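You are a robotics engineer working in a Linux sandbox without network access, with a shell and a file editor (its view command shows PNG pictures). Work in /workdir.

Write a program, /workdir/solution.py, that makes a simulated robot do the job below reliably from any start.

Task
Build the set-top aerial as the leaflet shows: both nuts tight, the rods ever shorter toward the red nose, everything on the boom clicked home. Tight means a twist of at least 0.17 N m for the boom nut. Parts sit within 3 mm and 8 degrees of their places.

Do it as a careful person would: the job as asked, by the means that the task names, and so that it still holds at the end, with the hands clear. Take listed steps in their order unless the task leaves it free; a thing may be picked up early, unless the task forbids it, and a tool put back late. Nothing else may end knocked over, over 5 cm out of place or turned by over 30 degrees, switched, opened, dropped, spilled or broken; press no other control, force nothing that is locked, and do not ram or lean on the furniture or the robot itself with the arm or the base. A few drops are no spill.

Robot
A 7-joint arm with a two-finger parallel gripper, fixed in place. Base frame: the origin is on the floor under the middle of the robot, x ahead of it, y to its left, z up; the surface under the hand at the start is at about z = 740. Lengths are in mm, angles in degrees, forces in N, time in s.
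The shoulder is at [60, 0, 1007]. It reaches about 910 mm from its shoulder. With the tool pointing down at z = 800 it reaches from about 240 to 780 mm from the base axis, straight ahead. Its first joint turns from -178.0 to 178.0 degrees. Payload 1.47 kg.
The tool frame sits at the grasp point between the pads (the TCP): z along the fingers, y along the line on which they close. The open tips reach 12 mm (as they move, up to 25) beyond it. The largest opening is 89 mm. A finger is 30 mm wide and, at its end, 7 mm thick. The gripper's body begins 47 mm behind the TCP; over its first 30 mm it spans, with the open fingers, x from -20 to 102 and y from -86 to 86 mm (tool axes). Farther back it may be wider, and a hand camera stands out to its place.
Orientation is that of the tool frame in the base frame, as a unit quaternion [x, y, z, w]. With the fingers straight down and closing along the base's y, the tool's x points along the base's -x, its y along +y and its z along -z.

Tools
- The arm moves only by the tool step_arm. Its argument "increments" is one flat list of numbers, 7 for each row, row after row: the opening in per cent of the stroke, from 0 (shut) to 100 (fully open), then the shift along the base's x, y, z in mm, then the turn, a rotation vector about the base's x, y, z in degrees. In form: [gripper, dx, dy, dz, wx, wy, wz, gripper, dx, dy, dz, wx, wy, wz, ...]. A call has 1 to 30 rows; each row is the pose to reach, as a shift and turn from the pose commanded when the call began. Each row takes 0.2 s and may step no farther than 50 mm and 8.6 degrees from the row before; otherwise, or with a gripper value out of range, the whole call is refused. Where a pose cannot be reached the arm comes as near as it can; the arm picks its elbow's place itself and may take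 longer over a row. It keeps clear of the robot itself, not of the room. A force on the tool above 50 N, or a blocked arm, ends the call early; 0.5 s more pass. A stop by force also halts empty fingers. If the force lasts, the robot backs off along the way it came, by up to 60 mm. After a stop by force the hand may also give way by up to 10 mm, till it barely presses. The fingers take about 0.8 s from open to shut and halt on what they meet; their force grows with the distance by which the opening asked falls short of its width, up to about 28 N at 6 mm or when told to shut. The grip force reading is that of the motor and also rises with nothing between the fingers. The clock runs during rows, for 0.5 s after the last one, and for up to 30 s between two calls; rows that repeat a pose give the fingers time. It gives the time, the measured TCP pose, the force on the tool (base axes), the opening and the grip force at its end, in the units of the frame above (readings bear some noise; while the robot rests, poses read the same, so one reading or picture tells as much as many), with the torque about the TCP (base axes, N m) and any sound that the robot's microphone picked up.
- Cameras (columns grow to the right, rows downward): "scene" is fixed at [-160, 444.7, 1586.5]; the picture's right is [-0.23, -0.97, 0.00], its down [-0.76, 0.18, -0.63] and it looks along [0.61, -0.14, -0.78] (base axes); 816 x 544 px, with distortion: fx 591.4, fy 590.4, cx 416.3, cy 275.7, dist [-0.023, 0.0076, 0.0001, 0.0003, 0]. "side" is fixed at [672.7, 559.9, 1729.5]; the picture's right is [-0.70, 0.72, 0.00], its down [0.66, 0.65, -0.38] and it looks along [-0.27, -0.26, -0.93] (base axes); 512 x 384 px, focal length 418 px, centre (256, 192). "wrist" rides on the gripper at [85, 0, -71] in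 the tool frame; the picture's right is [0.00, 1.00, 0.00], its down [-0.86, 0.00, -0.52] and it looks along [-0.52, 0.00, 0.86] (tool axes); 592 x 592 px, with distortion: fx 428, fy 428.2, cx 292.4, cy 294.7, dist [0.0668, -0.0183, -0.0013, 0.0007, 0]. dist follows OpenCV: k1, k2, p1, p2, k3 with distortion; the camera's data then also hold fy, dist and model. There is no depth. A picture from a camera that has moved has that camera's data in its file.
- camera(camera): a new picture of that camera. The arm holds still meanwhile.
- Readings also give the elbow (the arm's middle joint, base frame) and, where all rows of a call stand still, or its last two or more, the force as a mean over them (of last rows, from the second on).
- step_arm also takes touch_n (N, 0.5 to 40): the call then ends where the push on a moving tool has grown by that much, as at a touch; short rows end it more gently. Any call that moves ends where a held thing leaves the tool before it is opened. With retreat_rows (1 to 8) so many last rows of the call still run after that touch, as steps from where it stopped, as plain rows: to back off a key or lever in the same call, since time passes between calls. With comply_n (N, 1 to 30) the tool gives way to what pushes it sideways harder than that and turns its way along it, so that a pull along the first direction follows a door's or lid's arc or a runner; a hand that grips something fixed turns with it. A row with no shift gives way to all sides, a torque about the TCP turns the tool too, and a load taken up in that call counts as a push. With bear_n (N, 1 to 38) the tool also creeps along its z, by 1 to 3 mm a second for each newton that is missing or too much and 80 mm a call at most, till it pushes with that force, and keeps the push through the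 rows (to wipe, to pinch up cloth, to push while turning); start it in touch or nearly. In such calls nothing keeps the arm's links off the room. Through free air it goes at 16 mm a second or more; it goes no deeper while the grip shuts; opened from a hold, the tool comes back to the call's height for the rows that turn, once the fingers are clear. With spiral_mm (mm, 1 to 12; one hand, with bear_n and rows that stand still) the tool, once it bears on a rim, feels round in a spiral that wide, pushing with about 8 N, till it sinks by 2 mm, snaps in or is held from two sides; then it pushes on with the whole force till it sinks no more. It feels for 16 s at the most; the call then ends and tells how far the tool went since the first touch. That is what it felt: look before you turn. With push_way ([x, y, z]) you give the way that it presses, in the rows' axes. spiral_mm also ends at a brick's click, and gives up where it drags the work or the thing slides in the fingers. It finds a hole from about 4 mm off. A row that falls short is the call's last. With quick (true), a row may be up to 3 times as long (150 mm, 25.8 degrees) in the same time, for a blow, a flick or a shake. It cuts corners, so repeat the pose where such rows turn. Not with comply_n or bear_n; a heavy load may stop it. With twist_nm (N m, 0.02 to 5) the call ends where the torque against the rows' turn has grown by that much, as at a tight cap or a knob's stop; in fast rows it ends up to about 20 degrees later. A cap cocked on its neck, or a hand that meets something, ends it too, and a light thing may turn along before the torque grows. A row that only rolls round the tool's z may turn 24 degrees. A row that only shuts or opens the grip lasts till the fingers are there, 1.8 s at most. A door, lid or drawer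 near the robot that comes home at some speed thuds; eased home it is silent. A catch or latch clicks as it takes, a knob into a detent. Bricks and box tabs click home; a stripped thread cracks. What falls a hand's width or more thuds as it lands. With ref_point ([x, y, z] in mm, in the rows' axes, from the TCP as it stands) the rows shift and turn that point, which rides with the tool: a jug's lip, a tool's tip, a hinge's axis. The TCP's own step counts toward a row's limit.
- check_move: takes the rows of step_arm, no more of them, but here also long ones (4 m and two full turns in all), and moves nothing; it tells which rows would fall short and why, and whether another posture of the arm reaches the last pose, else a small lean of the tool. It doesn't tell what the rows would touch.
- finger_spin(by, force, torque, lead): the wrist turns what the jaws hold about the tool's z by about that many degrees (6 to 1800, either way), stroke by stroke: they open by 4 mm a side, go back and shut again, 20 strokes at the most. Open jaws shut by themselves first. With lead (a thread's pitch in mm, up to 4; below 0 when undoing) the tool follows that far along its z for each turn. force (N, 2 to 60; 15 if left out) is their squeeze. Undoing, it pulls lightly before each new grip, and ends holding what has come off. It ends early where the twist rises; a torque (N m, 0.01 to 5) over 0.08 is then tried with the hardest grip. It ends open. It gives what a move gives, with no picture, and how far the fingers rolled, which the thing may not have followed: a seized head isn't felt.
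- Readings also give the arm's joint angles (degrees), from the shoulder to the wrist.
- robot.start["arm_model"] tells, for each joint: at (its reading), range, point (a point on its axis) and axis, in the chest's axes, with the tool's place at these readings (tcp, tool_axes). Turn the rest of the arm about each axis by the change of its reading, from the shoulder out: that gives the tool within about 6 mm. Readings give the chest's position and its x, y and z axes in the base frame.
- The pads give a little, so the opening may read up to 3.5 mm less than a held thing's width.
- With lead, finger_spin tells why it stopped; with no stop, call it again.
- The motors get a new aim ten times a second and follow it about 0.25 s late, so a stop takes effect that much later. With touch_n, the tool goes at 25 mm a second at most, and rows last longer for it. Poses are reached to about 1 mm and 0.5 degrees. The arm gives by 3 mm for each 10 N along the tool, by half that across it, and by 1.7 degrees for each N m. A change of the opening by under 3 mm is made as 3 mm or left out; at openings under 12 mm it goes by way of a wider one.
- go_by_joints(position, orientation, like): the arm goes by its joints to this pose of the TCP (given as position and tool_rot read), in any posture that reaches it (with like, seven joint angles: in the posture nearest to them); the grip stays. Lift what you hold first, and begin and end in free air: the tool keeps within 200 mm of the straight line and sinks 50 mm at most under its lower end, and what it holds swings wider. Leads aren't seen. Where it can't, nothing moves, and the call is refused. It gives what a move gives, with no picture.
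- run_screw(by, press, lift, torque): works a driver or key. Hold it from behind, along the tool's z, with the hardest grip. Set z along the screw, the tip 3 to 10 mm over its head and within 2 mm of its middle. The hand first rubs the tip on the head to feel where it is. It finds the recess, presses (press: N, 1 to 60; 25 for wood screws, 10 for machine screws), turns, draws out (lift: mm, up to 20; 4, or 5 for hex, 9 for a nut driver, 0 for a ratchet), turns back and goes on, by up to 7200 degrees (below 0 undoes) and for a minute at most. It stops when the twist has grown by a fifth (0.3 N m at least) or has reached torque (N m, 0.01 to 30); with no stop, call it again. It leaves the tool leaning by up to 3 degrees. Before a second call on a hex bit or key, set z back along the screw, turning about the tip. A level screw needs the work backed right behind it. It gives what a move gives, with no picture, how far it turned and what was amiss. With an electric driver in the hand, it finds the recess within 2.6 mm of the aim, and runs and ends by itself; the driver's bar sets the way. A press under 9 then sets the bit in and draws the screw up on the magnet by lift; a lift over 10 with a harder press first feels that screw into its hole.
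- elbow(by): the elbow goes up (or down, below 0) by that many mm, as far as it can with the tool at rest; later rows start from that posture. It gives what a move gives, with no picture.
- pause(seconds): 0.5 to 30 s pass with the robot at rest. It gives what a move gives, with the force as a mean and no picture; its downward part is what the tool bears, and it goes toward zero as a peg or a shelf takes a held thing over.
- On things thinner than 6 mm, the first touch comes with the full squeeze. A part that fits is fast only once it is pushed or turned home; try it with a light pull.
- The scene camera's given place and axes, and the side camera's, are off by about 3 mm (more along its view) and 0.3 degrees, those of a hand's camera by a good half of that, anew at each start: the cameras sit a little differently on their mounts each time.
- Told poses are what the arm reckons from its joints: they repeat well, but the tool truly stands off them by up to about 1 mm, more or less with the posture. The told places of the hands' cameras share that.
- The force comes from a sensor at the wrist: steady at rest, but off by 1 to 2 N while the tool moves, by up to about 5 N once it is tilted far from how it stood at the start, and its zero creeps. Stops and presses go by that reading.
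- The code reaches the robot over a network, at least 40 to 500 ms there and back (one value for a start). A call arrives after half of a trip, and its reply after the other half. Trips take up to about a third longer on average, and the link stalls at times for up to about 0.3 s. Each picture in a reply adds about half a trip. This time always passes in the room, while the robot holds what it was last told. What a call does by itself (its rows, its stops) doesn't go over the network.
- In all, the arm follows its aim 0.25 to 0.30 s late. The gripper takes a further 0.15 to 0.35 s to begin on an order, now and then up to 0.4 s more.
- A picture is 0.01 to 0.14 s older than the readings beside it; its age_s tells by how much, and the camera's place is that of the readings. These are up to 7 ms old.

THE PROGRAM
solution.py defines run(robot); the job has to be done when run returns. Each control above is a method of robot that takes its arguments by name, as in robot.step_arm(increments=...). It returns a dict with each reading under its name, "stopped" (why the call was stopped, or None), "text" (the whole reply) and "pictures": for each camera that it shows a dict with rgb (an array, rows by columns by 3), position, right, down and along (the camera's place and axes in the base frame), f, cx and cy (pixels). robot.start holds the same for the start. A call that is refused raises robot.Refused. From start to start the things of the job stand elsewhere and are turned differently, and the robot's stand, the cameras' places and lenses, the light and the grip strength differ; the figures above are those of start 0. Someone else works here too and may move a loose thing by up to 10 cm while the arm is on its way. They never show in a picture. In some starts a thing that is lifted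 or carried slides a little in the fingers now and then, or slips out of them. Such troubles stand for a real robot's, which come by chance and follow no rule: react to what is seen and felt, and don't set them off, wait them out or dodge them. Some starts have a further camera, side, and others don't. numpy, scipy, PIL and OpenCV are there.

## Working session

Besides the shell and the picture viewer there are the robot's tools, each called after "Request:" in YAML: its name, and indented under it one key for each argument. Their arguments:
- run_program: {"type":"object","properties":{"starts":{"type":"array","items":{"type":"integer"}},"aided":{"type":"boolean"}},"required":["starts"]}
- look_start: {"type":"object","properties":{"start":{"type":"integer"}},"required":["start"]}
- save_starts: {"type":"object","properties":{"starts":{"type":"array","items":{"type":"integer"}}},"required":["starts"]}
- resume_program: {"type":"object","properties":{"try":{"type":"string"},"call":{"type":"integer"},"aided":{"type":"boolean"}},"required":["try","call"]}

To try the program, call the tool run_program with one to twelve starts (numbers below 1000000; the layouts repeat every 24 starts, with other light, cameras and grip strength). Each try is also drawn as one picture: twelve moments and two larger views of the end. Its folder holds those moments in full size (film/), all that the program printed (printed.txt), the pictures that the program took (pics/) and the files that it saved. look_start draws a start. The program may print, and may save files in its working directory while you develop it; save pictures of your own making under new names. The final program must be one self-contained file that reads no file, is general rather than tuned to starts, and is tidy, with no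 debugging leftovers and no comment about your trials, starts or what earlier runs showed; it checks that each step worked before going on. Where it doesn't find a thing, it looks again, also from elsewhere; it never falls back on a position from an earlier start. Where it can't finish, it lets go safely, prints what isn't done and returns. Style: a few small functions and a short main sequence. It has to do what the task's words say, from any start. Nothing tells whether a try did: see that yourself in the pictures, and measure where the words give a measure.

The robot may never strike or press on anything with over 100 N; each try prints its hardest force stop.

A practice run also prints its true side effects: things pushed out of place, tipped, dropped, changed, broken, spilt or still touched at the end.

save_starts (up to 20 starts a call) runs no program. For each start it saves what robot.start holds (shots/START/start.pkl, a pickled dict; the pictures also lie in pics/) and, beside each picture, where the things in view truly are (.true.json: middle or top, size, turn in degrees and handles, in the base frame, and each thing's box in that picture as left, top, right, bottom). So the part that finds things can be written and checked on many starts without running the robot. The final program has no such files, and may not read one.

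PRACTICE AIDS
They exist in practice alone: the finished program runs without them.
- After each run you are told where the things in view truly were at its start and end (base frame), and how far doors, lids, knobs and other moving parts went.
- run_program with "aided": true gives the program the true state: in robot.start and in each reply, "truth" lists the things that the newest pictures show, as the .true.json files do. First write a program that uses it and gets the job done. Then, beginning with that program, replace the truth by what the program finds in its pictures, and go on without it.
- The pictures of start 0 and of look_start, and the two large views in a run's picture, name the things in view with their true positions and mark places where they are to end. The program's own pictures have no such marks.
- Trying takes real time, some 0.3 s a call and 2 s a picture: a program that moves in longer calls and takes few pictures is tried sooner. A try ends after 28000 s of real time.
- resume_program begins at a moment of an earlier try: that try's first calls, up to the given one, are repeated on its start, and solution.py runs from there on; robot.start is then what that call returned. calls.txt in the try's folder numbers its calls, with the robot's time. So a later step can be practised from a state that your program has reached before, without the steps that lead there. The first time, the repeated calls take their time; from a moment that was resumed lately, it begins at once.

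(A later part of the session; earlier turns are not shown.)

```bash
cd /workdir && cat src/h_plan.py src/i_handle.py
```

```text
# ---------------------------------------------------------------- grips and places

Grip = collections.namedtuple("Grip", "tool width gap cost")
Grip.__doc__ = "The tool's pose in a part's frame, the width held, the opening to come with, a cost."
ROOM_NEEDED, AMPLE_ROOM, HOVER, OFF_CENTRE, RUN_UP = 1.5, 4, 40, 20, 4
NUT_WRIST = -135
TILTS = (0, 15, -15, 30, -30, 45)
ESCAPES = [0 * X] + [way * far for far in (40, 90, 150) for way in circle(X, Y, 8)]


def tool_at(anchor, closing, tilt, depth, width, aside=0):
    """The tool coming from above with its tips so far past an anchor; a tilt lifts the camera."""
    pose, across = shift(anchor), unit(np.cross(Z, closing))
    pose[:3, :3] = np.transpose([across, closing, np.cross(across, closing)])
    return pose @ turn(Y, tilt) @ shift(aside, 0, depth - tip_reach(width))


def hovering(tool):
    return tool @ shift(0, 0, -HOVER)


def mounting_grips(name):
    """The grips from above that leave the fingers room where the part goes; leaning adds reach."""
    tips, widths, offsets = {
        "pillar": (22, dict.fromkeys(range(0, 180, 15), 20), (0,)),
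        "nut": (4.5, dict.fromkeys(range(0, 180, 15), 24), (0,)),
        "boom": (3, {90: 20}, (0, -25, 25, -45, 45)),
        "box": (18, {90: 33.6}, (0,)),
        "lid": (7.5, {90: 34, 0: 24}, (0,)),
        "reflector": (35, {0: 6.8}, (0,)),
    }.get(name, (19.3, {0: 18}, (0,)))
    tilts = (0, 8, -8, 15, -15) if name in (*RODS, "reflector") else (0,)
    return [Grip(tool_at((x, 0, tips + abs(tilt) / 6.5), turn(Z, yaw + flip)[:3, 0], tilt, 0, width),
                 width, width + spare, abs(x) / 10 + abs(tilt) + cost)
            for (yaw, width), flip, x, tilt in itertools.product(widths.items(), (0, 180), offsets, tilts)
            for spare, cost in ((13, 0), (9, 1), (6, 3))]


def bar_holds(part, pose):
    """Anchor, closing way, depth, width and cost of the holds on a bar beside its saddle."""
    level, end = unit(np.cross(pose[:3, 1], Z)), part.shape.high[1] - 14
    heights = (BAR_HEIGHT,) if part.name in RODS else (22.6, 57.6)
    for z, y, side, lean, depth in itertools.product(heights, {34, 46, min(70, end), end}, (1, -1),
                                                     (0, 10, -10, 15, -15, 20, -20, 30, -30), (5, 3, 1.5)):
        yield (carry(pose, (0, side * y, z)), turn(pose[:3, 1], lean)[:3, :3] @ level, depth, 6.8,
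               OFF_CENTRE + abs(lean) / 15 + y / 30 + 5 / depth)


def face_holds(part, pose):
    """The same for the holds across a part's body."""
    shape = part.shape
    if part.name == "reflector" and is_upright(pose):
        yield carry(pose, (0, 0, 57.6)), pose[:3, 0], 20, 6.8, 0
    body = shape.corners[np.abs(shape.corners[:, 1]) < 18]
    low, high = body.min(0), body.max(0)
    top = pose[2, :3] @ shape.core + np.abs(pose[2, :3]) @ shape.halves[0] + pose[2, 3]
    for way in [Z, *(circle(X, Y, 24)[:12] if shape.round[0].any() else (X, Y))]:
        width, slant = (high - low)[np.abs(way).argmax()], abs(pose[2, :3] @ way)
        anchor = carry(pose, shape.core + way * (way @ ((low + high) / 2 - shape.core)))
        if slant < 0.72 and width < 65 and not (part.has_bar and way[1]):
            yield from ((anchor, pose[:3, :3] @ way, depth, width, slant * 6 + 0.8 + (9 - depth) ** 2 / 30)
                        for depth in (9, 6, 3, 0, -3, -5.5) if anchor[2] - depth < top - 3)


def moving_grips(part, pose):
    """All sorts of grips on a part that lies like this, the plainest first.

    Tilted fingers take a bar with their low corners; where there is no room, their edges take any part.
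    """
    holds = [*face_holds(part, pose), *(bar_holds(part, pose) if part.has_bar else ())]
    grips, to_part = [], inv(pose)
    for (anchor, closing, depth, width, cost), flip, tilt in itertools.product(holds, (1, -1), TILTS):
        for aside in (9 * np.sign(tilt),) if cost > OFF_CENTRE else (0, 11, -11):
            tool = to_part @ tool_at(anchor, closing * flip, tilt, depth, width, aside)
            grips += [Grip(tool, width, width + spare, cost + abs(tilt) / 12 + 4 * (abs(aside) > 9) - spare / 5)
                      for spare in (13, 7, 4.5)]
    return sorted(grips, key=lambda grip: grip.cost)


def pushers(part, way):
    """Grips that hold nothing: a finger tip low behind a part, to push it this way; an open hand reaches further."""
    cloud, base = part.cloud, part.cloud[:, 2].min()
    for aside, lean, side, yaw, gap in itertools.product((0, 9, -9), (0, 20, 45, -20), (0, 20, -20),
                                                         range(0, 360, 90), (0, 55)):
        if (not gap or (lean > 0 and yaw % 180)) and (not aside or yaw % 180):
            hand, tool = hand_shape(gap), turn(Z, heading(way)) @ turn(Y, -lean) @ turn(X, side) @ down(yaw)
            tip = carry(tool, (aside, -np.sign(tool[2, 1]) * gap * 0.56, tip_reach(gap)))
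            tool = shift(*(part.place - tip)[:2], base + 3 - carry(tool, hand.corners)[:, 2].min()) @ tool
            enter, leave = hand.crossings(carry(inv(tool), cloud), -way[None] @ tool[:3, :3], 0)
            contacts = np.where(leave > enter, enter, np.inf).min(1)
            if contacts.min() < 10 and cloud[contacts.argmin(), 2] < base + 22:
                yield Grip(inv(part.pose) @ shift(way * (contacts.min() - RUN_UP)) @ tool, gap, gap, 0)


def unlike(pairs, count):
    """The first few pairs whose grips differ by more than their depth and opening."""
    kept = []
    for pair in pairs:
        if not any(alike(pair[0].tool, other, 5, 5) for other in kept):
            kept.append(pair[0].tool)
            yield pair
            if len(kept) == count:
                return


def better_attitudes(part, pose):
    """Lists of attitudes nearer to upright, the best first, each with how far the hand may dip under the part.

    A part left a little short of an attitude tips into it by itself; a flat one only from very near it.
    The hand can dip beside the board, or if the part is let go just above it.
    """
    attitude = shift(-pose[:3, 3]) @ pose
    ups = [attitude[:3, 2] * way for way in ((1, -1) if part.name in EITHER_WAY_UP else (1,))]
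    tilt = min(angle(up, Z) for up in ups)
    shorts = (0, 8, 15) if part.name in RODS else (0, 8, 43) if part.name == "boom" else (0, 8)
    for dip, short in itertools.product((0, BOARD_THICKNESS), shorts):
        if tilt < 135 and (not short or tilt > max(30, short + 10)):
            yield [turn(unit(np.cross(up, Z)), angle(up, Z) - short) @ attitude
                   for up in ups if angle(up, Z) < 135], dip
    if tilt > 135:
        axes = [attitude[:3, k] * way for k in ((1,) if part.has_bar else (0, 1)) for way in (1, -1)]
        tries = list(itertools.product((0, 12, 24, 32), (0, BOARD_THICKNESS), (0,)))
        for short, dip, drop in tries[:4] + [(12, 15, 7), (12, 14, 14)] if part.name in ("nut", "lid") else tries:
            yield [shift(Z * drop) @ turn(axis, tilt - 90 - short) @ attitude for axis in axes
                   if angle((turn(axis, tilt - 90) @ attitude)[:3, 2], Z) < 100], dip


class Room:
    """What the hand and a part in it have to keep clear of."""

    def __init__(self, scene, part, to_come=()):
        self.scene, self.arm, self.board, self.part, self.ceiling = scene, scene.arm, scene.board, part, scene.ceiling
        others, self.dead_ends = scene.known([part]), set()
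        self.support = BATTEN if part and part.name == "boom" else 0
        self.points = np.concatenate([scene.fixtures, *to_come, *(other.cloud for other in others)])
        self.loose = np.concatenate([np.zeros((0, 3)), *(other.cloud for other in others if not other.mounted)])

    def distance(self, shape, pose, points, most=8):
        local = pose[:3, :3].T @ points.T - (pose[:3, 3] @ pose[:3, :3])[:, None]
        near = ((local > shape.low[:, None] - most) & (local < shape.high[:, None] + most)).all(0)
        return shape.distances(local[:, near].T).min(initial=most)

    def headroom(self, tool, *gaps):
        """How far the hand stays above the floor and in front of the leaflet behind the board."""
        corners = carry(tool, np.concatenate([hand_shape(gap).corners for gap in gaps]))
        return min((corners[:, 2] - self.board.floor(corners)).min(), self.board.before_leaflet(corners))

    def hand_room(self, grip, pose):
        """The room round the hand when it takes the part at this pose; 0 if it can't."""
        tool = pose @ grip.tool
        if (self.headroom(tool, grip.gap, grip.width) < ROOM_NEEDED
                or self.distance(hand_shape(grip.gap), grip.tool, self.part.shape.cloud) < ROOM_NEEDED
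                or self.distance(hand_shape(grip.width), grip.tool, self.part.shape.cloud) < -1):
            return 0
        room = self.distance(hand_shape(grip.gap), tool, self.points)
        failures = sum(alike(tool, other, 8, 20) for other in self.scene.failed_grasps)
        return room if room > ROOM_NEEDED and failures < 2 and self.arm.reaches(tool) else 0

    def apart(self):
        """The points that the part doesn't touch as it lies."""
        return self.points[self.part.shape.distances(carry(inv(self.part.pose), self.points)).min(1) > 2]

    def clear(self, grip, loaded, points, *stations):
        """Whether the hand, with the part or without it, can go through these stations."""
        hand = hand_shape(grip.width if loaded else grip.gap)
        return all(self.distance(hand, step, points) > ROOM_NEEDED
                   and (not loaded or self.distance(self.part.shape, step @ inv(grip.tool), self.apart) > 0.5)
                   for a, b in zip(stations, stations[1:]) for step in between(a, b, 12))

    def way_out(self, grip, pose, loaded):
        """Stations that take the hand, with the part or without it, to where it can rise freely."""
        points = self.points if loaded else np.r_[self.points, carry(pose, self.part.shape.cloud)]
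        tool, clear = pose @ grip.tool, functools.partial(self.clear, grip, loaded, points)
        for first in (shift(Z * 5) @ tool, shift(Z * 2) @ tool) if loaded else (hovering(tool),):
            for aside in ESCAPES if clear(tool, first) else ():
                out = shift(aside) @ first
                if (clear(first, out, self.arm.raised(out, self.ceiling)) and self.arm.reaches(out)
                        and (top := self.arm.overhead(out, self.ceiling + 30)) and clear(out, top[0])):
                    return first, out
        return None

    def can_take(self, grip, pose, room=ROOM_NEEDED):
        return (self.hand_room(grip, pose) > room
                and self.way_out(grip, pose, False) and self.way_out(grip, pose, True))

    def mounting_grip(self, pose, seats):
        """The best grip with which the part can be taken from a pose to one of its seats, or None."""
        if angle(pose[:3, 2], Z) > 12:
            return None
        rated, wrist = [], NUT_WRIST * (self.part.name == "nut")
        for grip in mounting_grips(self.part.name):
            if (room := self.hand_room(grip, pose)) > ROOM_NEEDED:
                tool = pose @ grip.tool
                rated.append((min(room, 5) - grip.cost - 3 * self.scene.hidden(self.part, pose, hovering(tool))
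                              - abs(self.arm.kinematics.solve(tool)[6] - wrist) / 60, grip))
        rated.sort(key=lambda pair: -pair[0])
        return next((grip for _, grip in rated if self.can_take(grip, pose)
                     and any(self.arm.reaches(shift(Z * 36) @ seat @ grip.tool) for seat in seats)), None)

    def spots(self):
        """Free places on the board within easy reach, the roomiest first."""
        grid = self.board.area(-22, 12).reshape(-1, 3)
        radius = np.linalg.norm((grid - self.arm.kinematics.shoulder)[:, :2], axis=1)
        room = cKDTree(self.points[self.points[:, 2] > self.board.top + 2, :2]).query(grid[:, :2])[0]
        rating = (np.minimum(room, 65) + np.minimum(-self.board.overhang(grid), 55)
                  - np.maximum(np.abs(radius - 500) - 100, 0) / 3)
        if self.part:
            rating -= np.linalg.norm(grid - self.part.place, axis=1) / 14
        rim = self.board.overhang(grid) > -26
        return [spot for chosen, count in ((room > 28, 20), (rim & (room > 28), 12))
                for spot in distinct(zip(rating[chosen], grid[chosen]), 40)[:count]]

    def dip(self, grip, attitude):
        """How far under the part, in this attitude, the hand needs room."""
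        hand = np.r_[hand_shape(grip.gap).corners, hand_shape(grip.width).corners]
        return (carry(attitude, self.part.shape.cloud)[:, 2].min() + ROOM_NEEDED + 0.5
                - carry(attitude @ grip.tool, hand)[:, 2].min())

    def suited(self, grips, attitudes, dip):
        """The grips with which the part can be set down in some of the attitudes, each with those."""
        pairs = ((grip, [attitude for attitude in attitudes if self.dip(grip, attitude) <= dip]) for grip in grips)
        return (pair for pair in pairs if pair[1])

    def turning_grips(self, attitude):
        """A few grips with which the part, left in this attitude, can be turned nearer to upright."""
        lying = settled(self.part.shape, attitude, [0])
        grips = [grip for grip in moving_grips(self.part, lying) if self.dip(grip, lying) <= 0]
        choices = (list(unlike(self.suited(grips, *option), 8)) for option in better_attitudes(self.part, lying))
        return [grip for grip, _ in next(filter(None, choices), [])]

    def can_turn(self, pose, turning_grips):
        return any(self.can_take(grip, pose, AMPLE_ROOM + 2) for grip in turning_grips)

    def placings(self, attitude):
        """Poses of the part in an attitude at the free spots. The boom goes on its rack, or wholly on the board."""
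        shape, board, is_boom = self.part.shape, self.board, self.part.name == "boom"
        laid = dropped(shape, attitude, [self.support + attitude[2, 3]])
        laid, long = shift(*-carry(attitude, shape.core)[:2], 0) @ laid, 0 if is_boom else 1
        spots = [at_level(board.rack[:3, 3], board.top)] * is_boom + self.spots
        for spot, yaw in itertools.product(spots, sorted(range(-180, 180, 10 if is_boom else 30), key=abs)):
            pose = shift(spot) @ turn(Z, heading(board.pose[:, long]) - heading(laid[:, long]) + yaw) @ laid
            if not is_boom or board.overhang(carry(pose, shape.corners)).max() < 15:
                yield pose

    def resting_poses(self, grip, attitude, berth):
        """Where the part, held like this, can be set down in an attitude, so far from other loose parts."""
        shape, berth = self.part.shape, 4 if self.part.name == "boom" else berth
        things = self.points[self.points[:, 2] > self.board.top + self.support + 2]
        return (pose for pose in self.placings(attitude)
                if self.headroom(pose @ grip.tool, grip.gap, grip.width) > ROOM_NEEDED
                and self.distance(shape, pose, things) > 4 and self.distance(shape, pose, self.loose, berth + 1) > berth
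                and self.arm.reaches(shift(Z * 220) @ pose @ grip.tool) and self.can_take(grip, pose, 3))

    def stopover(self, grip, attitude, berth, seats):
        """A resting pose from which the part can be mounted, or else turned further; or None."""
        turning = functools.cache(lambda: self.turning_grips(attitude))
        for pose in itertools.islice(self.resting_poses(grip, attitude, berth), 60):
            lying = settled(self.part.shape, pose, [self.board.top + self.support])
            if pose.tobytes() not in self.dead_ends and (
                    self.mounting_grip(lying, seats) if is_upright(lying) else self.can_turn(lying, turning())):
                return pose
            self.dead_ends.add(pose.tobytes())
        return None

    def grips(self):
        return [grip for grip in moving_grips(self.part, self.part.pose)
                if self.headroom(self.part.pose @ grip.tool, grip.gap, grip.width) > ROOM_NEEDED]

    def best_grips(self):
        """An upright part is best taken by its middle; one that has tipped over may need any grip."""
        return [grip for grip in self.grips if grip.cost < OFF_CENTRE / 2 or not is_upright(self.part.pose)]

    def hems_in(self, seats):
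        pose = self.part.pose
        return not (self.mounting_grip(pose, seats) or any(self.can_take(grip, pose, 2.5) for grip in self.best_grips))

    def rearrangement(self, seats, later):
        """A grip, and a pose to set the part down in, that bring it closer to being mountable; or None."""
        pose, unturned = self.part.pose, shift(-self.part.pose[:3, 3]) @ self.part.pose
        options = list(better_attitudes(self.part, pose))
        if not (is_upright(pose) or self.can_turn(pose, self.turning_grips(unturned))):
            options += [([unturned], dip) for dip in (0, BOARD_THICKNESS)]
        demands = ((self.best_grips, AMPLE_ROOM, 25), (self.best_grips, ROOM_NEEDED, 25), (self.grips, ROOM_NEEDED, 6))
        verdicts = {}

        def takeable(grip, room):
            if id(grip) not in verdicts:
                verdicts[id(grip)] = self.hand_room(grip, pose) if self.can_take(grip, pose) else 0
            return verdicts[id(grip)] > room

        for (grips, room, berth), (attitudes, dip) in itertools.product(demands, options):
            pairs = (pair for pair in self.suited(grips, attitudes, dip) if takeable(pair[0], room))
            for grip, choice in unlike(pairs, 12 if dip else 6):
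                for attitude in choice:
                    if (rest := later.stopover(grip, attitude, berth, seats)) is not None:
                        return grip, rest
        return None

    def slides(self):
        """The shifts that the part is free to make on what it lies on, and that leave it easier to take; best first."""
        part, foot, base, rated = self.part, self.scene.foot, self.part.cloud[:, 2].min(), []
        things = cKDTree(self.points[self.points[:, 2] > base + 3, :2])
        plain = [grip for grip, _ in unlike(zip(self.grips, self.grips), 12)]

        def ease(slide):
            return (min(things.query((part.place + slide)[:2])[0], 35) - norm(slide) / 20
                    + 30 * any(self.can_take(grip, shift(slide) @ part.pose, 3) for grip in plain))

        for way in circle(X, Y, 16):
            for slide in np.arange(6, 103, 8)[:, None] * way:
                place = at_level(part.place + slide, foot.place[2])
                if (self.distance(part.shape, shift(slide + Z * 1.5) @ part.pose, self.apart) < 0.5
                        or self.board.overhang(place) > max(self.board.overhang(part.place), -25)
                        or (base > self.board.top + 9 and not foot.covers(place, -5))):
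                    break
                rated.append((ease(slide), slide))
        now = ease(0 * X)
        return [slide for rating, slide in sorted(rated, key=lambda pair: -pair[0]) if rating > now + 2]

    def shove(self):
        """A finger's pose behind the part, and a shift that pushes the part further into the open; or None."""
        pose, ready = self.part.pose, {}
        for slide in self.slides():
            way = unit(slide).round(4)
            if tuple(way) not in ready:
                ready[tuple(way)] = [grip for grip in pushers(self.part, way)
                                     if self.hand_room(grip, pose) and self.way_out(grip, pose, False)]
            for grip in ready[tuple(way)]:
                end = shift(slide + way * RUN_UP) @ pose @ grip.tool
                if (self.clear(grip, False, self.points, pose @ grip.tool, end) and self.arm.reaches(end)
                        and self.headroom(end, grip.gap) > ROOM_NEEDED):
                    return grip, slide
        return None
# ---------------------------------------------------------------- taking and moving parts

class Handler:
    """Takes parts, sets them down and finds them again."""

    def __init__(self, robot):
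        self.arm = Arm(robot)
        self.scene = Scene(self.arm)
        self.grip = self.hold = self.origin = self.last_grasp = None

    def locate(self, name):
        """The loose parts of this name, after a new look at whatever is in doubt."""
        scene = self.scene
        if any(part.mounted and part.doubted for part in scene.parts):
            scene.find_aerial()
        if sought := [part for part in scene.parts if part.doubted or (part.name == name and part.pose is None)]:
            scene.search(sought)
        if not (found := [part for part in scene.known() if part.name == name and not part.mounted]):
            raise GiveUp(f"the {name} is nowhere to be seen")
        return found

    def way_out(self, part, grip, pose, loaded):
        straight = shift(Z * 5) @ pose @ grip.tool if loaded else hovering(pose @ grip.tool)
        return Room(self.scene, part).way_out(grip, pose, loaded) or [straight, straight]

    def grasp(self, part, grip):
        """Looks at a part from close by and shuts the fingers on it."""
        arm, scene = self.arm, self.scene
        hover, aside = self.way_out(part, grip, part.pose, False)
        arm.opening, self.last_grasp = opening(grip.gap), part.pose @ grip.tool
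        arm.travel(aside, scene.ceiling)
        try:
            arm.follow(hover, pace=15, touch_n=6)
            if not scene.hidden(part, part.pose, hover):
                scene.inspect(part, hover[:3, 3] + (HOVER + 20) * hover[:3, 2])
            tool = part.pose @ grip.tool
            arm.follow(tool @ shift(0, 0, 20 - HOVER), pace=12, touch_n=5)
            arm.move(tool, pace=4, touch_n=4)
            if norm(arm.pose[:3, 3] - tool[:3, 3]) > 2:
                NOTE("met", (arm.pose - tool)[:3, 3].round(1), arm.force, arm.reading["stopped"])
                raise Setback("the fingers met something")
            arm.fingers(0)
            NOTE("gripped", part.name, arm.gap, grip.width, (arm.pose - tool)[:3, 3].round(1))
            if not -4 < arm.gap - grip.width < 3:
                raise Setback("the fingers missed it")
        except Setback:
            part.doubted = True
            arm.fingers(grip.gap)
            arm.move(hover, aside, pace=20)
            raise
        miss = carry(inv(arm.pose), tool[:3, 3]) * (1, 0, 1)
        self.grip, self.hold, self.origin = grip, shift(miss) @ inv(grip.tool), part.pose
        scene.in_hand, arm.load = part, carry(self.hold, part.shape.sparse)

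    def take(self, part, grip):
        """Grasps a part and lifts it clear of what is round it."""
        self.grasp(part, grip)
        near, aside = self.way_out(part, grip, part.pose, True)
        self.arm.follow(near, pace=15)
        self.arm.follow(aside, pace=15, touch_n=7)
        if self.arm.move(shift(Z * 25) @ aside, pace=5, touch_n=6):
            raise Setback("it did not come away freely")

    def let_go(self, gap):
        arm, part = self.arm, self.scene.in_hand
        part.pose = arm.pose @ self.hold
        arm.fingers(gap)
        self.scene.in_hand, arm.load = None, np.zeros((0, 3))

    def trail(self, tool):
        """Draws a bar that has swung down in the fingers over the board, so that it comes level again."""
        arm, height = self.arm, self.arm.pose[2, 3] - tool[2, 3]
        heavy_side = unit(tool[:3, 0] * (1, 1, 0)) * np.sign(carry(self.hold, self.scene.in_hand.shape.middle)[0])
        arc = [shift(height * (heavy_side * (1 - np.sin(t)) + Z * np.cos(t))) @ tool
               for t in np.radians(range(0, 90, 8))]
        NOTE("trail", height)
        arm.move(shift(Z * 15) @ arm.pose, shift(Z * 15) @ arc[0], *arc, pace=5, touch_n=12)

    def set_down(self, pose):
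        """Lowers the held part till it touches, and draws the hand away."""
        arm, scene, part = self.arm, self.scene, self.scene.in_hand
        grip = self.grip._replace(tool=inv(self.hold))
        tool, (near, aside) = pose @ grip.tool, self.way_out(part, grip, pose, True)
        arm.travel((arm.overhead(aside, scene.relief) or [aside])[0], scene.relief)
        self.check_hold()
        lowest = shift(Z * -3) @ dropped(part.shape, pose, [TABLE]) @ grip.tool
        touched = arm.move(aside, near, pace=5, touch_n=4) or arm.move(lowest, pace=3, touch_n=4)
        NOTE("set down", part.name, (arm.pose - tool)[:3, 3].round(1), arm.reading["stopped"])
        self.check_hold()
        unsure = angle(pose[:3, 2], Z) > 3 or arm.pose[2, 3] > tool[2, 3] + 3
        if arm.pose[2, 3] > tool[2, 3] + 10 and np.abs(arm.load).max() > 60:
            self.trail(tool)
        if not touched or arm.pose[2, 3] > tool[2, 3] + 20:
            scene.fixtures = np.r_[scene.fixtures, carry(pose, part.shape.cloud) + Z * 5]
            raise Setback("it does not rest on the board there")
        self.let_go(grip.gap)
        flat = scene.laid_flat(part.name, part.pose)
        part.doubted = unsure or flat is None
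        arm.follow(*self.way_out(part, grip, part.pose, False), pace=10)
        part.pose, part.flat = (part.pose if flat is None else flat), flat is not None

    def rearrange(self, part, seats, to_come=()):
        """Moves a part to where it is easier to take, and rights it if it can; tells whether it did."""
        boom = self.scene.named("boom")[0]
        if part is not boom and not boom.mounted:
            to_come = [*to_come, carry(self.scene.board.rack, boom.shape.cloud)]
        if not (plan := Room(self.scene, part).rearrangement(seats, Room(self.scene, part, to_come))):
            NOTE("no way", part.name, WHERE(self.scene, part))
            return False
        grip, pose = plan
        NOTE("rearrange", part.name, WHERE(self.scene, part), ">", round(angle(pose[:3, 2], Z)), "lean", round(angle((part.pose @ grip.tool)[:3, 2], -Z)), round(angle((pose @ grip.tool)[:3, 2], -Z)), grip[1:3], grip.tool[:3, 3].round(), carry(inv(self.scene.board.pose), pose[:3, 3]).round())
        self.take(part, grip)
        self.set_down(pose)
        return True

    def shove(self, part):
        """Pushes a part that can't be taken into the open with a finger; tells whether there was a way to."""
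        arm = self.arm
        if not (plan := Room(self.scene, part).shove()):
            return False
        grip, slide = plan
        start, (hover, aside) = part.pose @ grip.tool, self.way_out(part, grip, part.pose, False)
        NOTE("shove", part.name, WHERE(self.scene, part), "lean", round(angle(start[:3, 2], -Z)), grip.gap, carry(turn(Z, 45), slide).round())
        arm.opening, self.last_grasp = opening(grip.gap), start
        arm.travel(aside, self.scene.ceiling)
        part.doubted = True
        if arm.move(hover, start, pace=5, touch_n=4):
            self.scene.failed_grasps.append(start)
        else:
            arm.move(shift(slide + unit(slide) * RUN_UP) @ start, pace=4, touch_n=5)
            NOTE("shoved", arm.reading["stopped"])
            part.pose = shift((arm.pose - start)[:3, 3] * (1, 1, 0) - unit(slide) * RUN_UP) @ part.pose
            arm.move(start, pace=10)
        arm.follow(hover, aside, pace=15)
        return True

    def holds(self):
        return self.arm.gap > self.grip.width - 5

    def check_hold(self):
        if not self.holds():
            raise Setback("it slipped out of the fingers")

    def free_hand(self):
        """After a setback: puts down the part that is still held, or notes where it fell."""
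        arm, scene, part = self.arm, self.scene, self.scene.in_hand
        for trial in range(4):
            if scene.in_hand and not arm.rows([arm.pose] * 4) and self.holds():
                attitude = shift(-self.origin[:3, 3]) @ self.origin
                others = Room(scene, part).resting_poses(self.grip, attitude, 8)
                with contextlib.suppress(Setback):
                    self.set_down(next(others, self.origin) if trial else self.origin)
        if scene.in_hand:
            if self.holds():
                arm.move(shift(Z * (TABLE - arm.aim[2, 3])) @ arm.aim, pace=4, touch_n=4)
            self.let_go(self.grip.gap)
            part.pose, part.doubted = dropped(part.shape, part.pose, [scene.board.top]), True
```

```bash
cd /workdir && echo "exec(open('/workdir/dev.py').read())" > solution.py && cat src/j_build.py src/d_arm.py
```

```text
# ---------------------------------------------------------------- building

CLIPPED = ("lid", *SEATS)
SIGHT = 24
THREAD_PITCH, NUT_TORQUE, HARDEST_PUSH = 1.0, 0.35, 32


class Builder(Handler):
    """Mounts parts on the foot."""

    def outlook(self, steps):
        return [carry(self.scene.seats(step)[0], SHAPES[step.name].cloud) for step in steps]

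    def make_way(self, step):
        """Moves a loose part that this step would hem in; tells whether there was one."""
        coming, first = self.outlook([step]), STEPS.index(step)
        for k, later in enumerate(STEPS[first:]):
            for part in self.scene.known():
                if (part.name == later.name != step.name and not part.mounted
                        and np.linalg.norm((coming[0] - part.place)[:, :2], axis=1).min() < 70
                        and Room(self.scene, part, coming).hems_in(self.scene.seats(later))
                        and self.rearrange(part, self.scene.seats(later), self.outlook(STEPS[first:first + k]))):
                    return True
        return False

    def clear_round(self, part):
        """Moves a loose neighbour away from a part that can't be taken; tells whether there was one."""
        gaps = {other: cKDTree(part.cloud).query(other.cloud)[0].min()
                for other in self.scene.known([part]) if not other.mounted}
        return any(self.rearrange(other, self.scene.seats(next(step for step in STEPS if step.name == other.name)))
                   for other in sorted(gaps, key=gaps.get) if gaps[other] < 22)

    def handiest(self, name, tools):
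        """Which of the tool's poses takes the least turning; for a nut, the wrist needs room to turn on."""
        wrist = NUT_WRIST if name == "nut" else 0.8 * self.arm.reading["joint angles"][6]
        joints = [self.arm.kinematics.solve(shift(Z * 36) @ tool) for tool in tools]
        return int(np.argmin([999 if q is None else abs(q[6] - wrist) for q in joints]))

    def bring(self, target):
        """Carries the held part to a pose. It is turned while it is low, and rises well away from the table's edge."""
        arm, scene, part = self.arm, self.scene, self.scene.in_hand
        here, there = (carry(tool @ self.hold, part.shape.core) for tool in (arm.aim, target))
        along, across, _ = carry(inv(scene.foot.pose), here)
        beyond_boom = abs(along) > SHAPES["boom"].high[0]
        turned = shift(here - there - across * beyond_boom * scene.foot.pose[:3, 1]) @ target
        if (beyond_boom or part.shape.high.max() < 60) and not alike(turned, arm.aim, 30, 30):
            if halfway := arm.overhead(turned, scene.relief):
                arm.travel(halfway[0], scene.relief)
        arm.travel(target, scene.relief)

    def line_up(self, step, way):
        """Measures the held part and its base in one picture; gives the tool's pose at the seat."""
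        arm, scene = self.arm, self.scene
        for _ in range(3):
            view = scene.look()
            self.hold = scene.measure_hold(self.hold, view)
            scene.refresh(scene.named(step.base)[0], view)
            home = self.scene.seats(step)[way] @ inv(self.hold)
            above = shift(Z * (step.entry + SIGHT)) @ home
            if alike(above, arm.pose, 3, 1.5):
                break
            arm.follow(above)
        return home

    def aim_at(self, entry):
        """Goes to a pose, and makes up for some of what the arm misses it by."""
        arm = self.arm
        arm.follow(entry, pace=5, touch_n=4)
        miss = np.r_[entry[:2, 3] - arm.pose[:2, 3], 0, turn_between(arm.pose, entry)]
        NOTE("miss", miss.round(2))
        if norm(miss) > 0.6:
            arm.rows([nudge(arm.aim, miss / 2, arm.aim[:3, 3])])

    def lower(self, home, slack):
        """Lowers the held part over its guide, feeling round if it meets the rim; tells whether it got there."""
        arm = self.arm
        for trial in range(3):
            arm.move(shift(Z * (home[2, 3] - 3 - arm.aim[2, 3])) @ arm.aim, pace=3, touch_n=3)
            NOTE("lowered", round(arm.pose[2, 3] - home[2, 3], 1), carry(inv(home), arm.pose[:3, 3])[:2].round(2), arm.force)
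            self.check_hold()
            if arm.pose[2, 3] < home[2, 3] + slack:
                return True
            if trial == 1:
                arm.rows([arm.aim] * 5, bear_n=8, spiral_mm=3)
                NOTE("spiral", arm.reading["stopped"], arm.reading.get("the tool went since the first touch"))
                arm.move(arm.pose)
        return False

    def press(self, rest):
        """Presses straight down till a clip snaps in, and eases off to a light push; tells whether one did."""
        arm, clips = self.arm, self.arm.clips
        for _ in range(14):
            push = arm.force - rest
            if arm.clips > clips or push[2] > HARDEST_PUSH:
                break
            arm.rows([shift(0.3 * push[0], 0.3 * push[1], -3) @ arm.aim] * 2)
        snapped = arm.clips > clips
        NOTE("pressed", snapped, push.round(1), arm.pose[:3, 3])
        arm.move(shift(Z * -1.8 * snapped) @ arm.pose, pace=4)
        return snapped

    def press_on(self, part):
        """Checks that a clipped part is in its place, and presses it down with the finger tips."""
        arm, scene, gap = self.arm, self.scene, 12 * (part.name in ("box", "lid"))
        tools = [part.pose @ tool_at(Z * part.shape.high[2], way, 0, 0, gap) for way in (X, -X)]
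        tool, arm.opening, part.mounted = tools[self.handiest(part.name, tools)], opening(gap), False
        arm.travel(hovering(tool), scene.ceiling)
        scene.sight(part, scene.look(), ON_SEAT)
        rest = arm.force
        arm.move(shift(Z * -3) @ tool, pace=4, touch_n=4)
        self.press(rest)
        arm.follow(hovering(tool), pace=10)
        part.mounted = True

    def clipped(self):
        return [part for part in self.scene.parts if part.mounted and part.name in CLIPPED]

    def secure(self, place):
        """If a clip was heard to pop, presses on the clipped parts, the nearest first, till it has snapped again."""
        for part in sorted(self.clipped(), key=lambda part: norm(part.place - place)):
            if self.arm.clips < len(self.clipped()):
                NOTE("secure", part.name, self.arm.clips)
                self.press_on(part)
        self.arm.clips = len(self.clipped())

    def holds_fast(self, rest):
        """Tries the held part with a light pull."""
        arm, start = self.arm, self.arm.pose
        for _ in range(12):
            if (arm.force - rest)[2] < -2.5 or arm.pose[2, 3] > start[2, 3] + 2.5:
                break
            arm.rows([shift(Z) @ arm.aim] * 2)
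        fast = (arm.force - rest)[2] < -2.5 and arm.pose[2, 3] < start[2, 3] + 1.5
        NOTE("pull", fast, arm.force - rest, arm.pose[2, 3] - start[2, 3])
        arm.move(start)
        return fast

    def start_thread(self, rest):
        """Turns the nut most of a turn onto its stud; tells whether the thread has caught."""
        arm, start = self.arm, self.arm.aim
        stud = (arm.pose @ self.hold)[:3, 3]
        arm.move(*(nudge(start, np.r_[0, 0, -1.5 - THREAD_PITCH * degrees / 360, 0, 0, -degrees], stud)
                   for degrees in range(0, 281, 40)), twist_nm=0.25)
        NOTE("thread", arm.reading["stopped"], arm.force, arm.pose[:3, 3] - start[:3, 3])
        arm.move(arm.pose)
        return self.holds_fast(rest)

    def tighten(self, nut):
        """Spins a nut down its stud till the twist rises."""
        arm = self.arm
        for _ in range(5):
            over = shift(nut.pose[:3, 3] + Z * (6 + tip_reach(24))) @ down(heading(-arm.pose[:3, 0]))
            arm.follow(over, pace=4, touch_n=5)
            reading = arm.call("finger_spin", by=900, force=15, torque=NUT_TORQUE, lead=0.1)
            NOTE("spin", reading["fingers rolled"], reading["stopped"], reading["position"])
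            if "twist" in (reading["stopped"] or ""):
                return
        raise Setback("the nut does not get tight")

    def fasten(self, step, home):
        """Takes the held part down to its seat and makes it fast there; tells whether it is."""
        rest = self.arm.force
        if step.name == "nut":
            return self.lower(home, 11) and self.start_thread(rest)
        return (self.lower(home, min(4, step.entry / 2))
                and (step.name not in CLIPPED or self.press(rest) or self.holds_fast(rest)))

    def insert(self, step):
        """Brings the held part onto its seat; it backs off and aims anew if the part won't go."""
        arm = self.arm
        way = self.handiest(step.name, [seat @ inv(self.hold) for seat in self.scene.seats(step)])
        for _ in range(4):
            self.bring(shift(Z * (step.entry + SIGHT)) @ self.scene.seats(step)[way] @ inv(self.hold))
            home = self.line_up(step, way)
            self.aim_at(shift(Z * (step.entry + 3)) @ home)
            if self.fasten(step, home):
                NOTE("home", step.name, carry(inv(home), arm.pose[:3, 3]).round(2))
                return
            if arm.move(shift(Z * (home[2, 3] + step.entry + 10 - arm.aim[2, 3])) @ arm.aim, pace=3, touch_n=7):
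                arm.move(arm.pose)
                self.let_go(self.grip.width + 4)
                raise Setback("it is stuck")
        raise Setback("it does not go on")

    def finish(self, step, part):
        """Lets go of a part on its seat, tightens it if it is a nut, and checks that it stays."""
        arm, scene = self.arm, self.scene
        self.let_go(self.grip.width + (3.5 if step.name in RODS else 6))
        part.pose, part.flat = min(self.scene.seats(step), key=lambda seat: norm(turn_between(seat, part.pose))), True
        if step.name == "nut":
            self.tighten(part)
        arm.follow(shift(Z * HOVER) @ arm.aim, pace=10)
        if scene.sight(part, scene.look(), ON_SEAT)[2, 3] > part.pose[2, 3] + 3:
            raise Setback("it has not stayed on its seat")
        NOTE("done", step.name, arm.clips)
        part.mounted = True
        self.secure(part.place)

    def settle(self, step, part):
        """Tries a part that already lies on its seat, and puts it on anew if it is loose."""
        if step.name in CLIPPED:
            self.press_on(part)
            part.mounted = self.arm.clips >= len(self.clipped())
        if not part.mounted:
            grips = [grip._replace(gap=grip.width + (3.5 if step.name in RODS else 9))
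                     for grip in mounting_grips(step.name) if not grip.cost]
            self.grasp(part, grips[self.handiest(step.name, [part.pose @ grip.tool for grip in grips])])
            home = shift(self.scene.seats(step)[0][:3, 3] - part.pose[:3, 3]) @ self.arm.pose
            if not (self.lower(home, 4) if step.base == "foot" else self.holds_fast(self.arm.force)):
                self.insert(step)
            self.finish(step, part)

    def advance(self, step, trial):
        """Mounts a step's part, or does something that has to come first."""
        parts, seats = self.locate(step.name), self.scene.seats(step)
        for part in parts:
            if self.scene.is_seated(step, part.pose):
                self.settle(step, part)
                return
        if self.make_way(step):
            return
        for part in parts:
            if grip := Room(self.scene, part).mounting_grip(part.pose, seats):
                self.take(part, grip)
                self.insert(step)
                self.finish(step, part)
                return
        part = parts[trial % len(parts)]
        if not (self.rearrange(part, seats) or self.clear_round(part) or self.shove(part)):
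            part.doubted = True

    def build(self):
        """Does the leaflet's steps in their order, with new tries after setbacks."""
        trials = collections.Counter()
        while to_do := self.scene.to_do():
            step = to_do[0]
            trials[step] += 1
            if trials[step] > 24:
                raise GiveUp(f"the {step.name} could not be mounted")
            self.last_grasp = None
            try:
                self.advance(step, trials[step])
            except Setback as setback:
                NOTE("SETBACK", step.name, setback, self.arm.reading["stopped"])
                if self.last_grasp is not None:
                    self.scene.failed_grasps.append(self.last_grasp)
                self.free_hand()

    def withdraw(self):
        """Empties the hand and lifts it clear of everything."""
        arm, scene = self.arm, self.scene
        with contextlib.suppress(Setback, GiveUp):
            self.free_hand()
        with contextlib.suppress(Setback):
            arm.move(arm.raised(arm.aim, scene.ceiling + 60 if scene.board else 0))


def run(robot):
    builder = Builder(robot)
    HOOK(builder)
    try:
        builder.scene.survey()
        HOOK(builder)
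        builder.build()
        print("The aerial is built.")
    except (Setback, GiveUp) as trouble:
        print(f"Stopped, since {trouble}. Not mounted: {', '.join(step.name for step in builder.scene.to_do())}.")
    builder.withdraw()
# ---------------------------------------------------------------- the arm

JOINT_ROOM = np.array([[5, 5, 5, 42, 60, 105, 20], [5, 5, 5, 8, 60, 25, 20]])


def pose_of(reading):
    pose = shift(reading["position"])
    pose[:3, :3] = Rotation.from_quat(reading["tool_rot"]).as_matrix()
    return pose


def opening(gap):
    """A gap between the fingers in per cent of their stroke."""
    return float(np.clip(gap / 0.889, 0, 100))


def down(yaw):
    """The tool pointing straight down, its camera on the side opposite to this heading."""
    return turn(Z, yaw) @ np.diag([-1.0, 1, -1, 1])


class Kinematics:
    """Tells the joint angles for a pose of the tool, with the elbow upright."""

    def __init__(self, start):
        model, chest = start["arm_model"], shift(start["chest position"])
        chest[:3, :3] = np.transpose(start["chest axes"])
        self.zero, self.limits = np.array(model["at"]), np.array(model["range"])
        self.points, self.axes = carry(chest, model["point"]), unit(np.array(model["axis"]) @ chest[:3, :3].T)
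        self.tool = shift(model["tcp"])
        self.tool[:3, :3] = Rotation.from_matrix(np.transpose(model["tool_axes"])).as_matrix()
        self.tool, self.shoulder = chest @ self.tool, self.points[1]

    def forward(self, joints):
        """The tool's pose, and its motion per degree of each joint."""
        pose, points, axes = np.eye(4), [], []
        for point, axis, degrees in zip(self.points, self.axes, joints - self.zero):
            points.append(carry(pose, point))
            axes.append(pose[:3, :3] @ axis)
            step = turn(axis, degrees)
            step[:3, 3] = point - step[:3, :3] @ point
            pose = pose @ step
        pose = pose @ self.tool
        return pose, np.c_[np.radians(np.cross(axes, pose[:3, 3] - points)), axes].T

    def solve(self, pose):
        """Joint angles with room to spare on all sides, or None."""
        bearing = heading(pose[:3, 3] - 200 * pose[:3, 2] - self.shoulder)
        joints = np.array([bearing, 20, 0, 100, 0, 80, 0.0])
        joints[6] = heading(self.forward(joints)[0][:3, :3].T @ pose[:3, 0])
        free, weight = [0, 1, 3, 4, 5, 6], np.array([1, 1, 1, 4, 4, 4])
        for _ in range(25):
            reached, slopes = self.forward(joints)
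            error = np.r_[pose[:3, 3] - reached[:3, 3], turn_between(reached, pose)] * weight
            if norm(error) < 0.5:
                joints[6] = wrap(joints[6])
                inside = (joints > self.limits[:, 0] + JOINT_ROOM[0]) & (joints < self.limits[:, 1] - JOINT_ROOM[1])
                return joints if inside.all() else None
            slopes = slopes[:, free] * weight[:, None]
            step = np.linalg.solve(slopes.T @ slopes + 0.02 * np.eye(6), slopes.T @ error)
            joints[free] += step * min(1, 25 / np.abs(step).max())
        return None


def between(start, end, pace):
    """Poses along the straight way from one pose to another, at most `pace` mm and 8 degrees apart."""
    step = np.r_[end[:3, 3] - start[:3, 3], turn_between(start, end)]
    count = int(np.ceil(max(norm(step[:3]) / pace, norm(step[3:]) / 8) - 0.001))
    return [nudge(start, step * (k + 1) / count, start[:3, 3]) for k in range(count)]


class Arm:
    """Moves the tool through poses and keeps the latest readings."""

    def __init__(self, robot):
        self.robot, self.kinematics = robot, Kinematics(robot.start)
        self.reading, self.aim, self.opening = robot.start, pose_of(robot.start), 100
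        self.load, self.clips = np.zeros((0, 3)), 0

    @property
    def pose(self):
        return pose_of(self.reading)

    @property
    def gap(self):
        return self.reading["finger_gap"]

    @property
    def force(self):
        return np.array(self.reading.get("mean force", self.reading["force"]))

    def call(self, control, **arguments):
        """Runs a control that ends wherever it ends, and counts the clips heard to snap in or pop out."""
        try:
            self.reading = getattr(self.robot, control)(**arguments)
        except self.robot.Refused as refusal:
            raise Setback(f"{control} was refused") from refusal
        self.aim = self.pose
        heard = str(self.reading.get("heard", ""))
        self.clips += heard.count("snap") + heard.count("click") - heard.count("pop")
        return self.reading

    def increments(self, poses):
        steps = [[self.opening, *(pose[:3, 3] - self.aim[:3, 3]), *turn_between(self.aim, pose)] for pose in poses]
        return np.round(steps, 3).ravel().tolist()

    def rows(self, poses, **options):
        """Runs one row for each pose; tells why that was stopped, if it was."""
        self.call("step_arm", increments=self.increments(poses), **options)
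        if "out of reach" in self.reading["text"]:
            return None if alike(self.pose, poses[-1], 3, 2) else "out of reach"
        stopped = self.reading["stopped"]
        if not stopped and "bear_n" not in options:
            self.aim = poses[-1]
        if stopped and "robot's body" in stopped:
            self.shy_off()
        return stopped

    def shy_off(self):
        """Swings the arm back from the robot's own mast, and keeps its first joint from there from now on."""
        first = self.reading["joint angles"][0]
        side = int(first > self.kinematics.zero[0])
        self.kinematics.limits[0, side] = first
        swung = nudge(self.aim, np.r_[0, 0, 8, 0, 0, -3 if side else 3], self.kinematics.shoulder)
        self.call("step_arm", increments=self.increments(between(self.aim, swung, 10)), touch_n=6)

    def move(self, *stations, pace=45, **options):
        """Goes in straight lines through the stations; tells why that was stopped, if it was."""
        poses = [pose for a, b in zip((self.aim, *stations), stations) for pose in between(a, b, pace)]
        for first in range(0, len(poses), 20):
            if stopped := self.rows(poses[first:first + 20], **options):
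                return stopped
        return None

    def fingers(self, gap):
        """Opens or shuts the fingers where the tool stands."""
        self.opening = opening(gap)
        self.rows([self.aim] * 3)

    def bearing(self, point):
        return heading(point - self.kinematics.shoulder)

    def reaches(self, pose):
        return self.kinematics.solve(pose) is not None

    def raised(self, pose, height):
        """The pose lifted, if need be, till the hand and its load are above a height: a number, or a relief."""
        body = carry(pose, np.r_[hand_shape(20).sparse, hand_shape(89).corners, self.load])
        return shift(Z * ((height(body) if callable(height) else height) - body[:, 2]).max(initial=0)) @ pose

    def follow(self, *stations, **options):
        """Goes to each station in turn, where nothing should be in the way."""
        for station in stations:
            if self.move(station, **options) or norm(self.pose[:3, 3] - station[:3, 3]) > 5:
                raise Setback("the hand was stopped on its way")

    def overhead(self, pose, height):
        """A reachable pose over this one, above a height, with its joint angles; or None."""
        above = self.raised(pose, height)
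        inward = shift(-8 * unit((pose[:3, 3] - self.kinematics.shoulder) * (1, 1, 0)))
        for _ in range(6):
            if (joints := self.kinematics.solve(above)) is not None:
                return above, joints
            above = inward @ above
        return None

    def waypoints(self, above, joints, height):
        """Poses on the way to another, turned as the joints would turn; a load keeps low and to the straight line."""
        start, loaded = np.array(self.reading["joint angles"]), len(self.load) > 0
        middle = self.load.mean(0) if loaded else 0 * X
        first, last = carry(self.aim, middle), carry(above, middle)
        first[2] = last[2] = min(first[2], last[2])
        turning = np.abs(joints - start).max()
        count = int(max(turning / 7, norm(last - first) / 30) if loaded else turning / 25) + 1
        for share in np.arange(1, count) / count:
            pose = self.kinematics.forward(start + (joints - start) * share)[0]
            straight = shift(first + (last - first) * share - carry(pose, middle)) @ pose
            yield ((loaded and self.overhead(straight, height))
                   or self.overhead(pose, height) or [self.raised(pose, height)])[0]

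    def travel(self, target, height):
        """Goes to a pose by a way that stays above a height and within the joints' ranges."""
        if not (goal := self.overhead(target, height)):
            raise Setback("a pose is out of reach")
        self.follow((self.overhead(self.aim, height) or [self.raised(self.aim, height)])[0])
        above, end = goal
        if self.move(*self.waypoints(above, end, height), above):
            raise Setback("the hand was stopped on its way")
        if abs(self.reading["joint angles"][4] - end[4]) > 12:
            with contextlib.suppress(Setback):
                self.call("elbow", by=60)
        self.follow(target)

    def picture(self):
        return View(self.robot.camera(camera="wrist")["pictures"]["wrist"], Shape(finger_solids(self.gap)))
```

Request:
run_program:
  starts: [135]
  aided: true

```text
start 135: the program ran to its end; ended at 1445 s after 661 calls; force stops 0; side effects: none; picture: runs/042_start135/film.png
truly, at the start (base frame, mm): aerial boom middle [261.0, 329.0, 763.0], turned -45.0 degrees; boom pillar middle [251.0, 552.0, 768.0], turned 84.0 degrees; boom pillar middle [96.0, 580.0, 768.0], turned -129.0 degrees; boom nut middle [545.0, 377.0, 754.0], turned -100.0 degrees; boom nut middle [468.0, 286.0, 754.0], turned -129.0 degrees; aerial rod middle [541.0, 244.0, 760.0], turned -45.0 degrees; aerial rod middle [200.0, 585.0, 760.0], turned -45.0 degrees; aerial rod middle [595.0, 190.0, 760.0], turned -45.0 degrees; aerial rod middle [139.0, 738.0, 749.0], turned -51.0 degrees; aerial rod middle [514.0, 271.0, 760.0], turned -45.0 degrees; aerial rod middle [155.0, 701.0, 757.0], turned -47.0 degrees; aerial rod middle [128.0, 559.0, 757.0], turned 128.0 degrees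; aerial rod middle [568.0, 217.0, 760.0], turned -45.0 degrees; twin-rod reflector middle [399.0, 534.0, 779.0], turned 45.0 degrees; terminal box middle [286.0, 393.0, 764.0], turned -45.0 degrees; terminal box lid middle [318.0, 327.0, 755.0], turned 52.0 degrees
truly, at the end (base frame, mm): aerial boom middle [366.0, 435.0, 809.0], turned -45.0 degrees; boom pillar middle [286.0, 513.0, 782.0], turned 62.0 degrees; boom pillar middle [443.0, 357.0, 782.0], turned 179.0 degrees; boom nut middle [286.0, 514.0, 822.0], turned -131.0 degrees; boom nut middle [443.0, 357.0, 822.0], turned -28.0 degrees; aerial rod middle [308.0, 493.0, 818.0], turned -45.0 degrees; aerial rod middle [330.0, 471.0, 818.0], turned 135.0 degrees; aerial rod middle [353.0, 448.0, 818.0], turned -45.0 degrees; aerial rod middle [375.0, 426.0, 818.0], turned -45.0 degrees; aerial rod middle [398.0, 403.0, 818.0], turned 135.0 degrees; aerial rod middle [421.0, 380.0, 818.0], turned 135.0 degrees; aerial rod middle [466.0, 335.0, 818.0], turned 135.0 degrees; aerial rod middle [489.0, 313.0, 818.0], turned -45.0 degrees; twin-rod reflector middle [241.0, 560.0, 837.0], turned -45.0 degrees; terminal box middle [264.0, 537.0, 822.0], turned -45.0 degrees; terminal box lid middle [264.0, 537.0, 839.0], turned 135.0 degrees
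The aerial is built.
```

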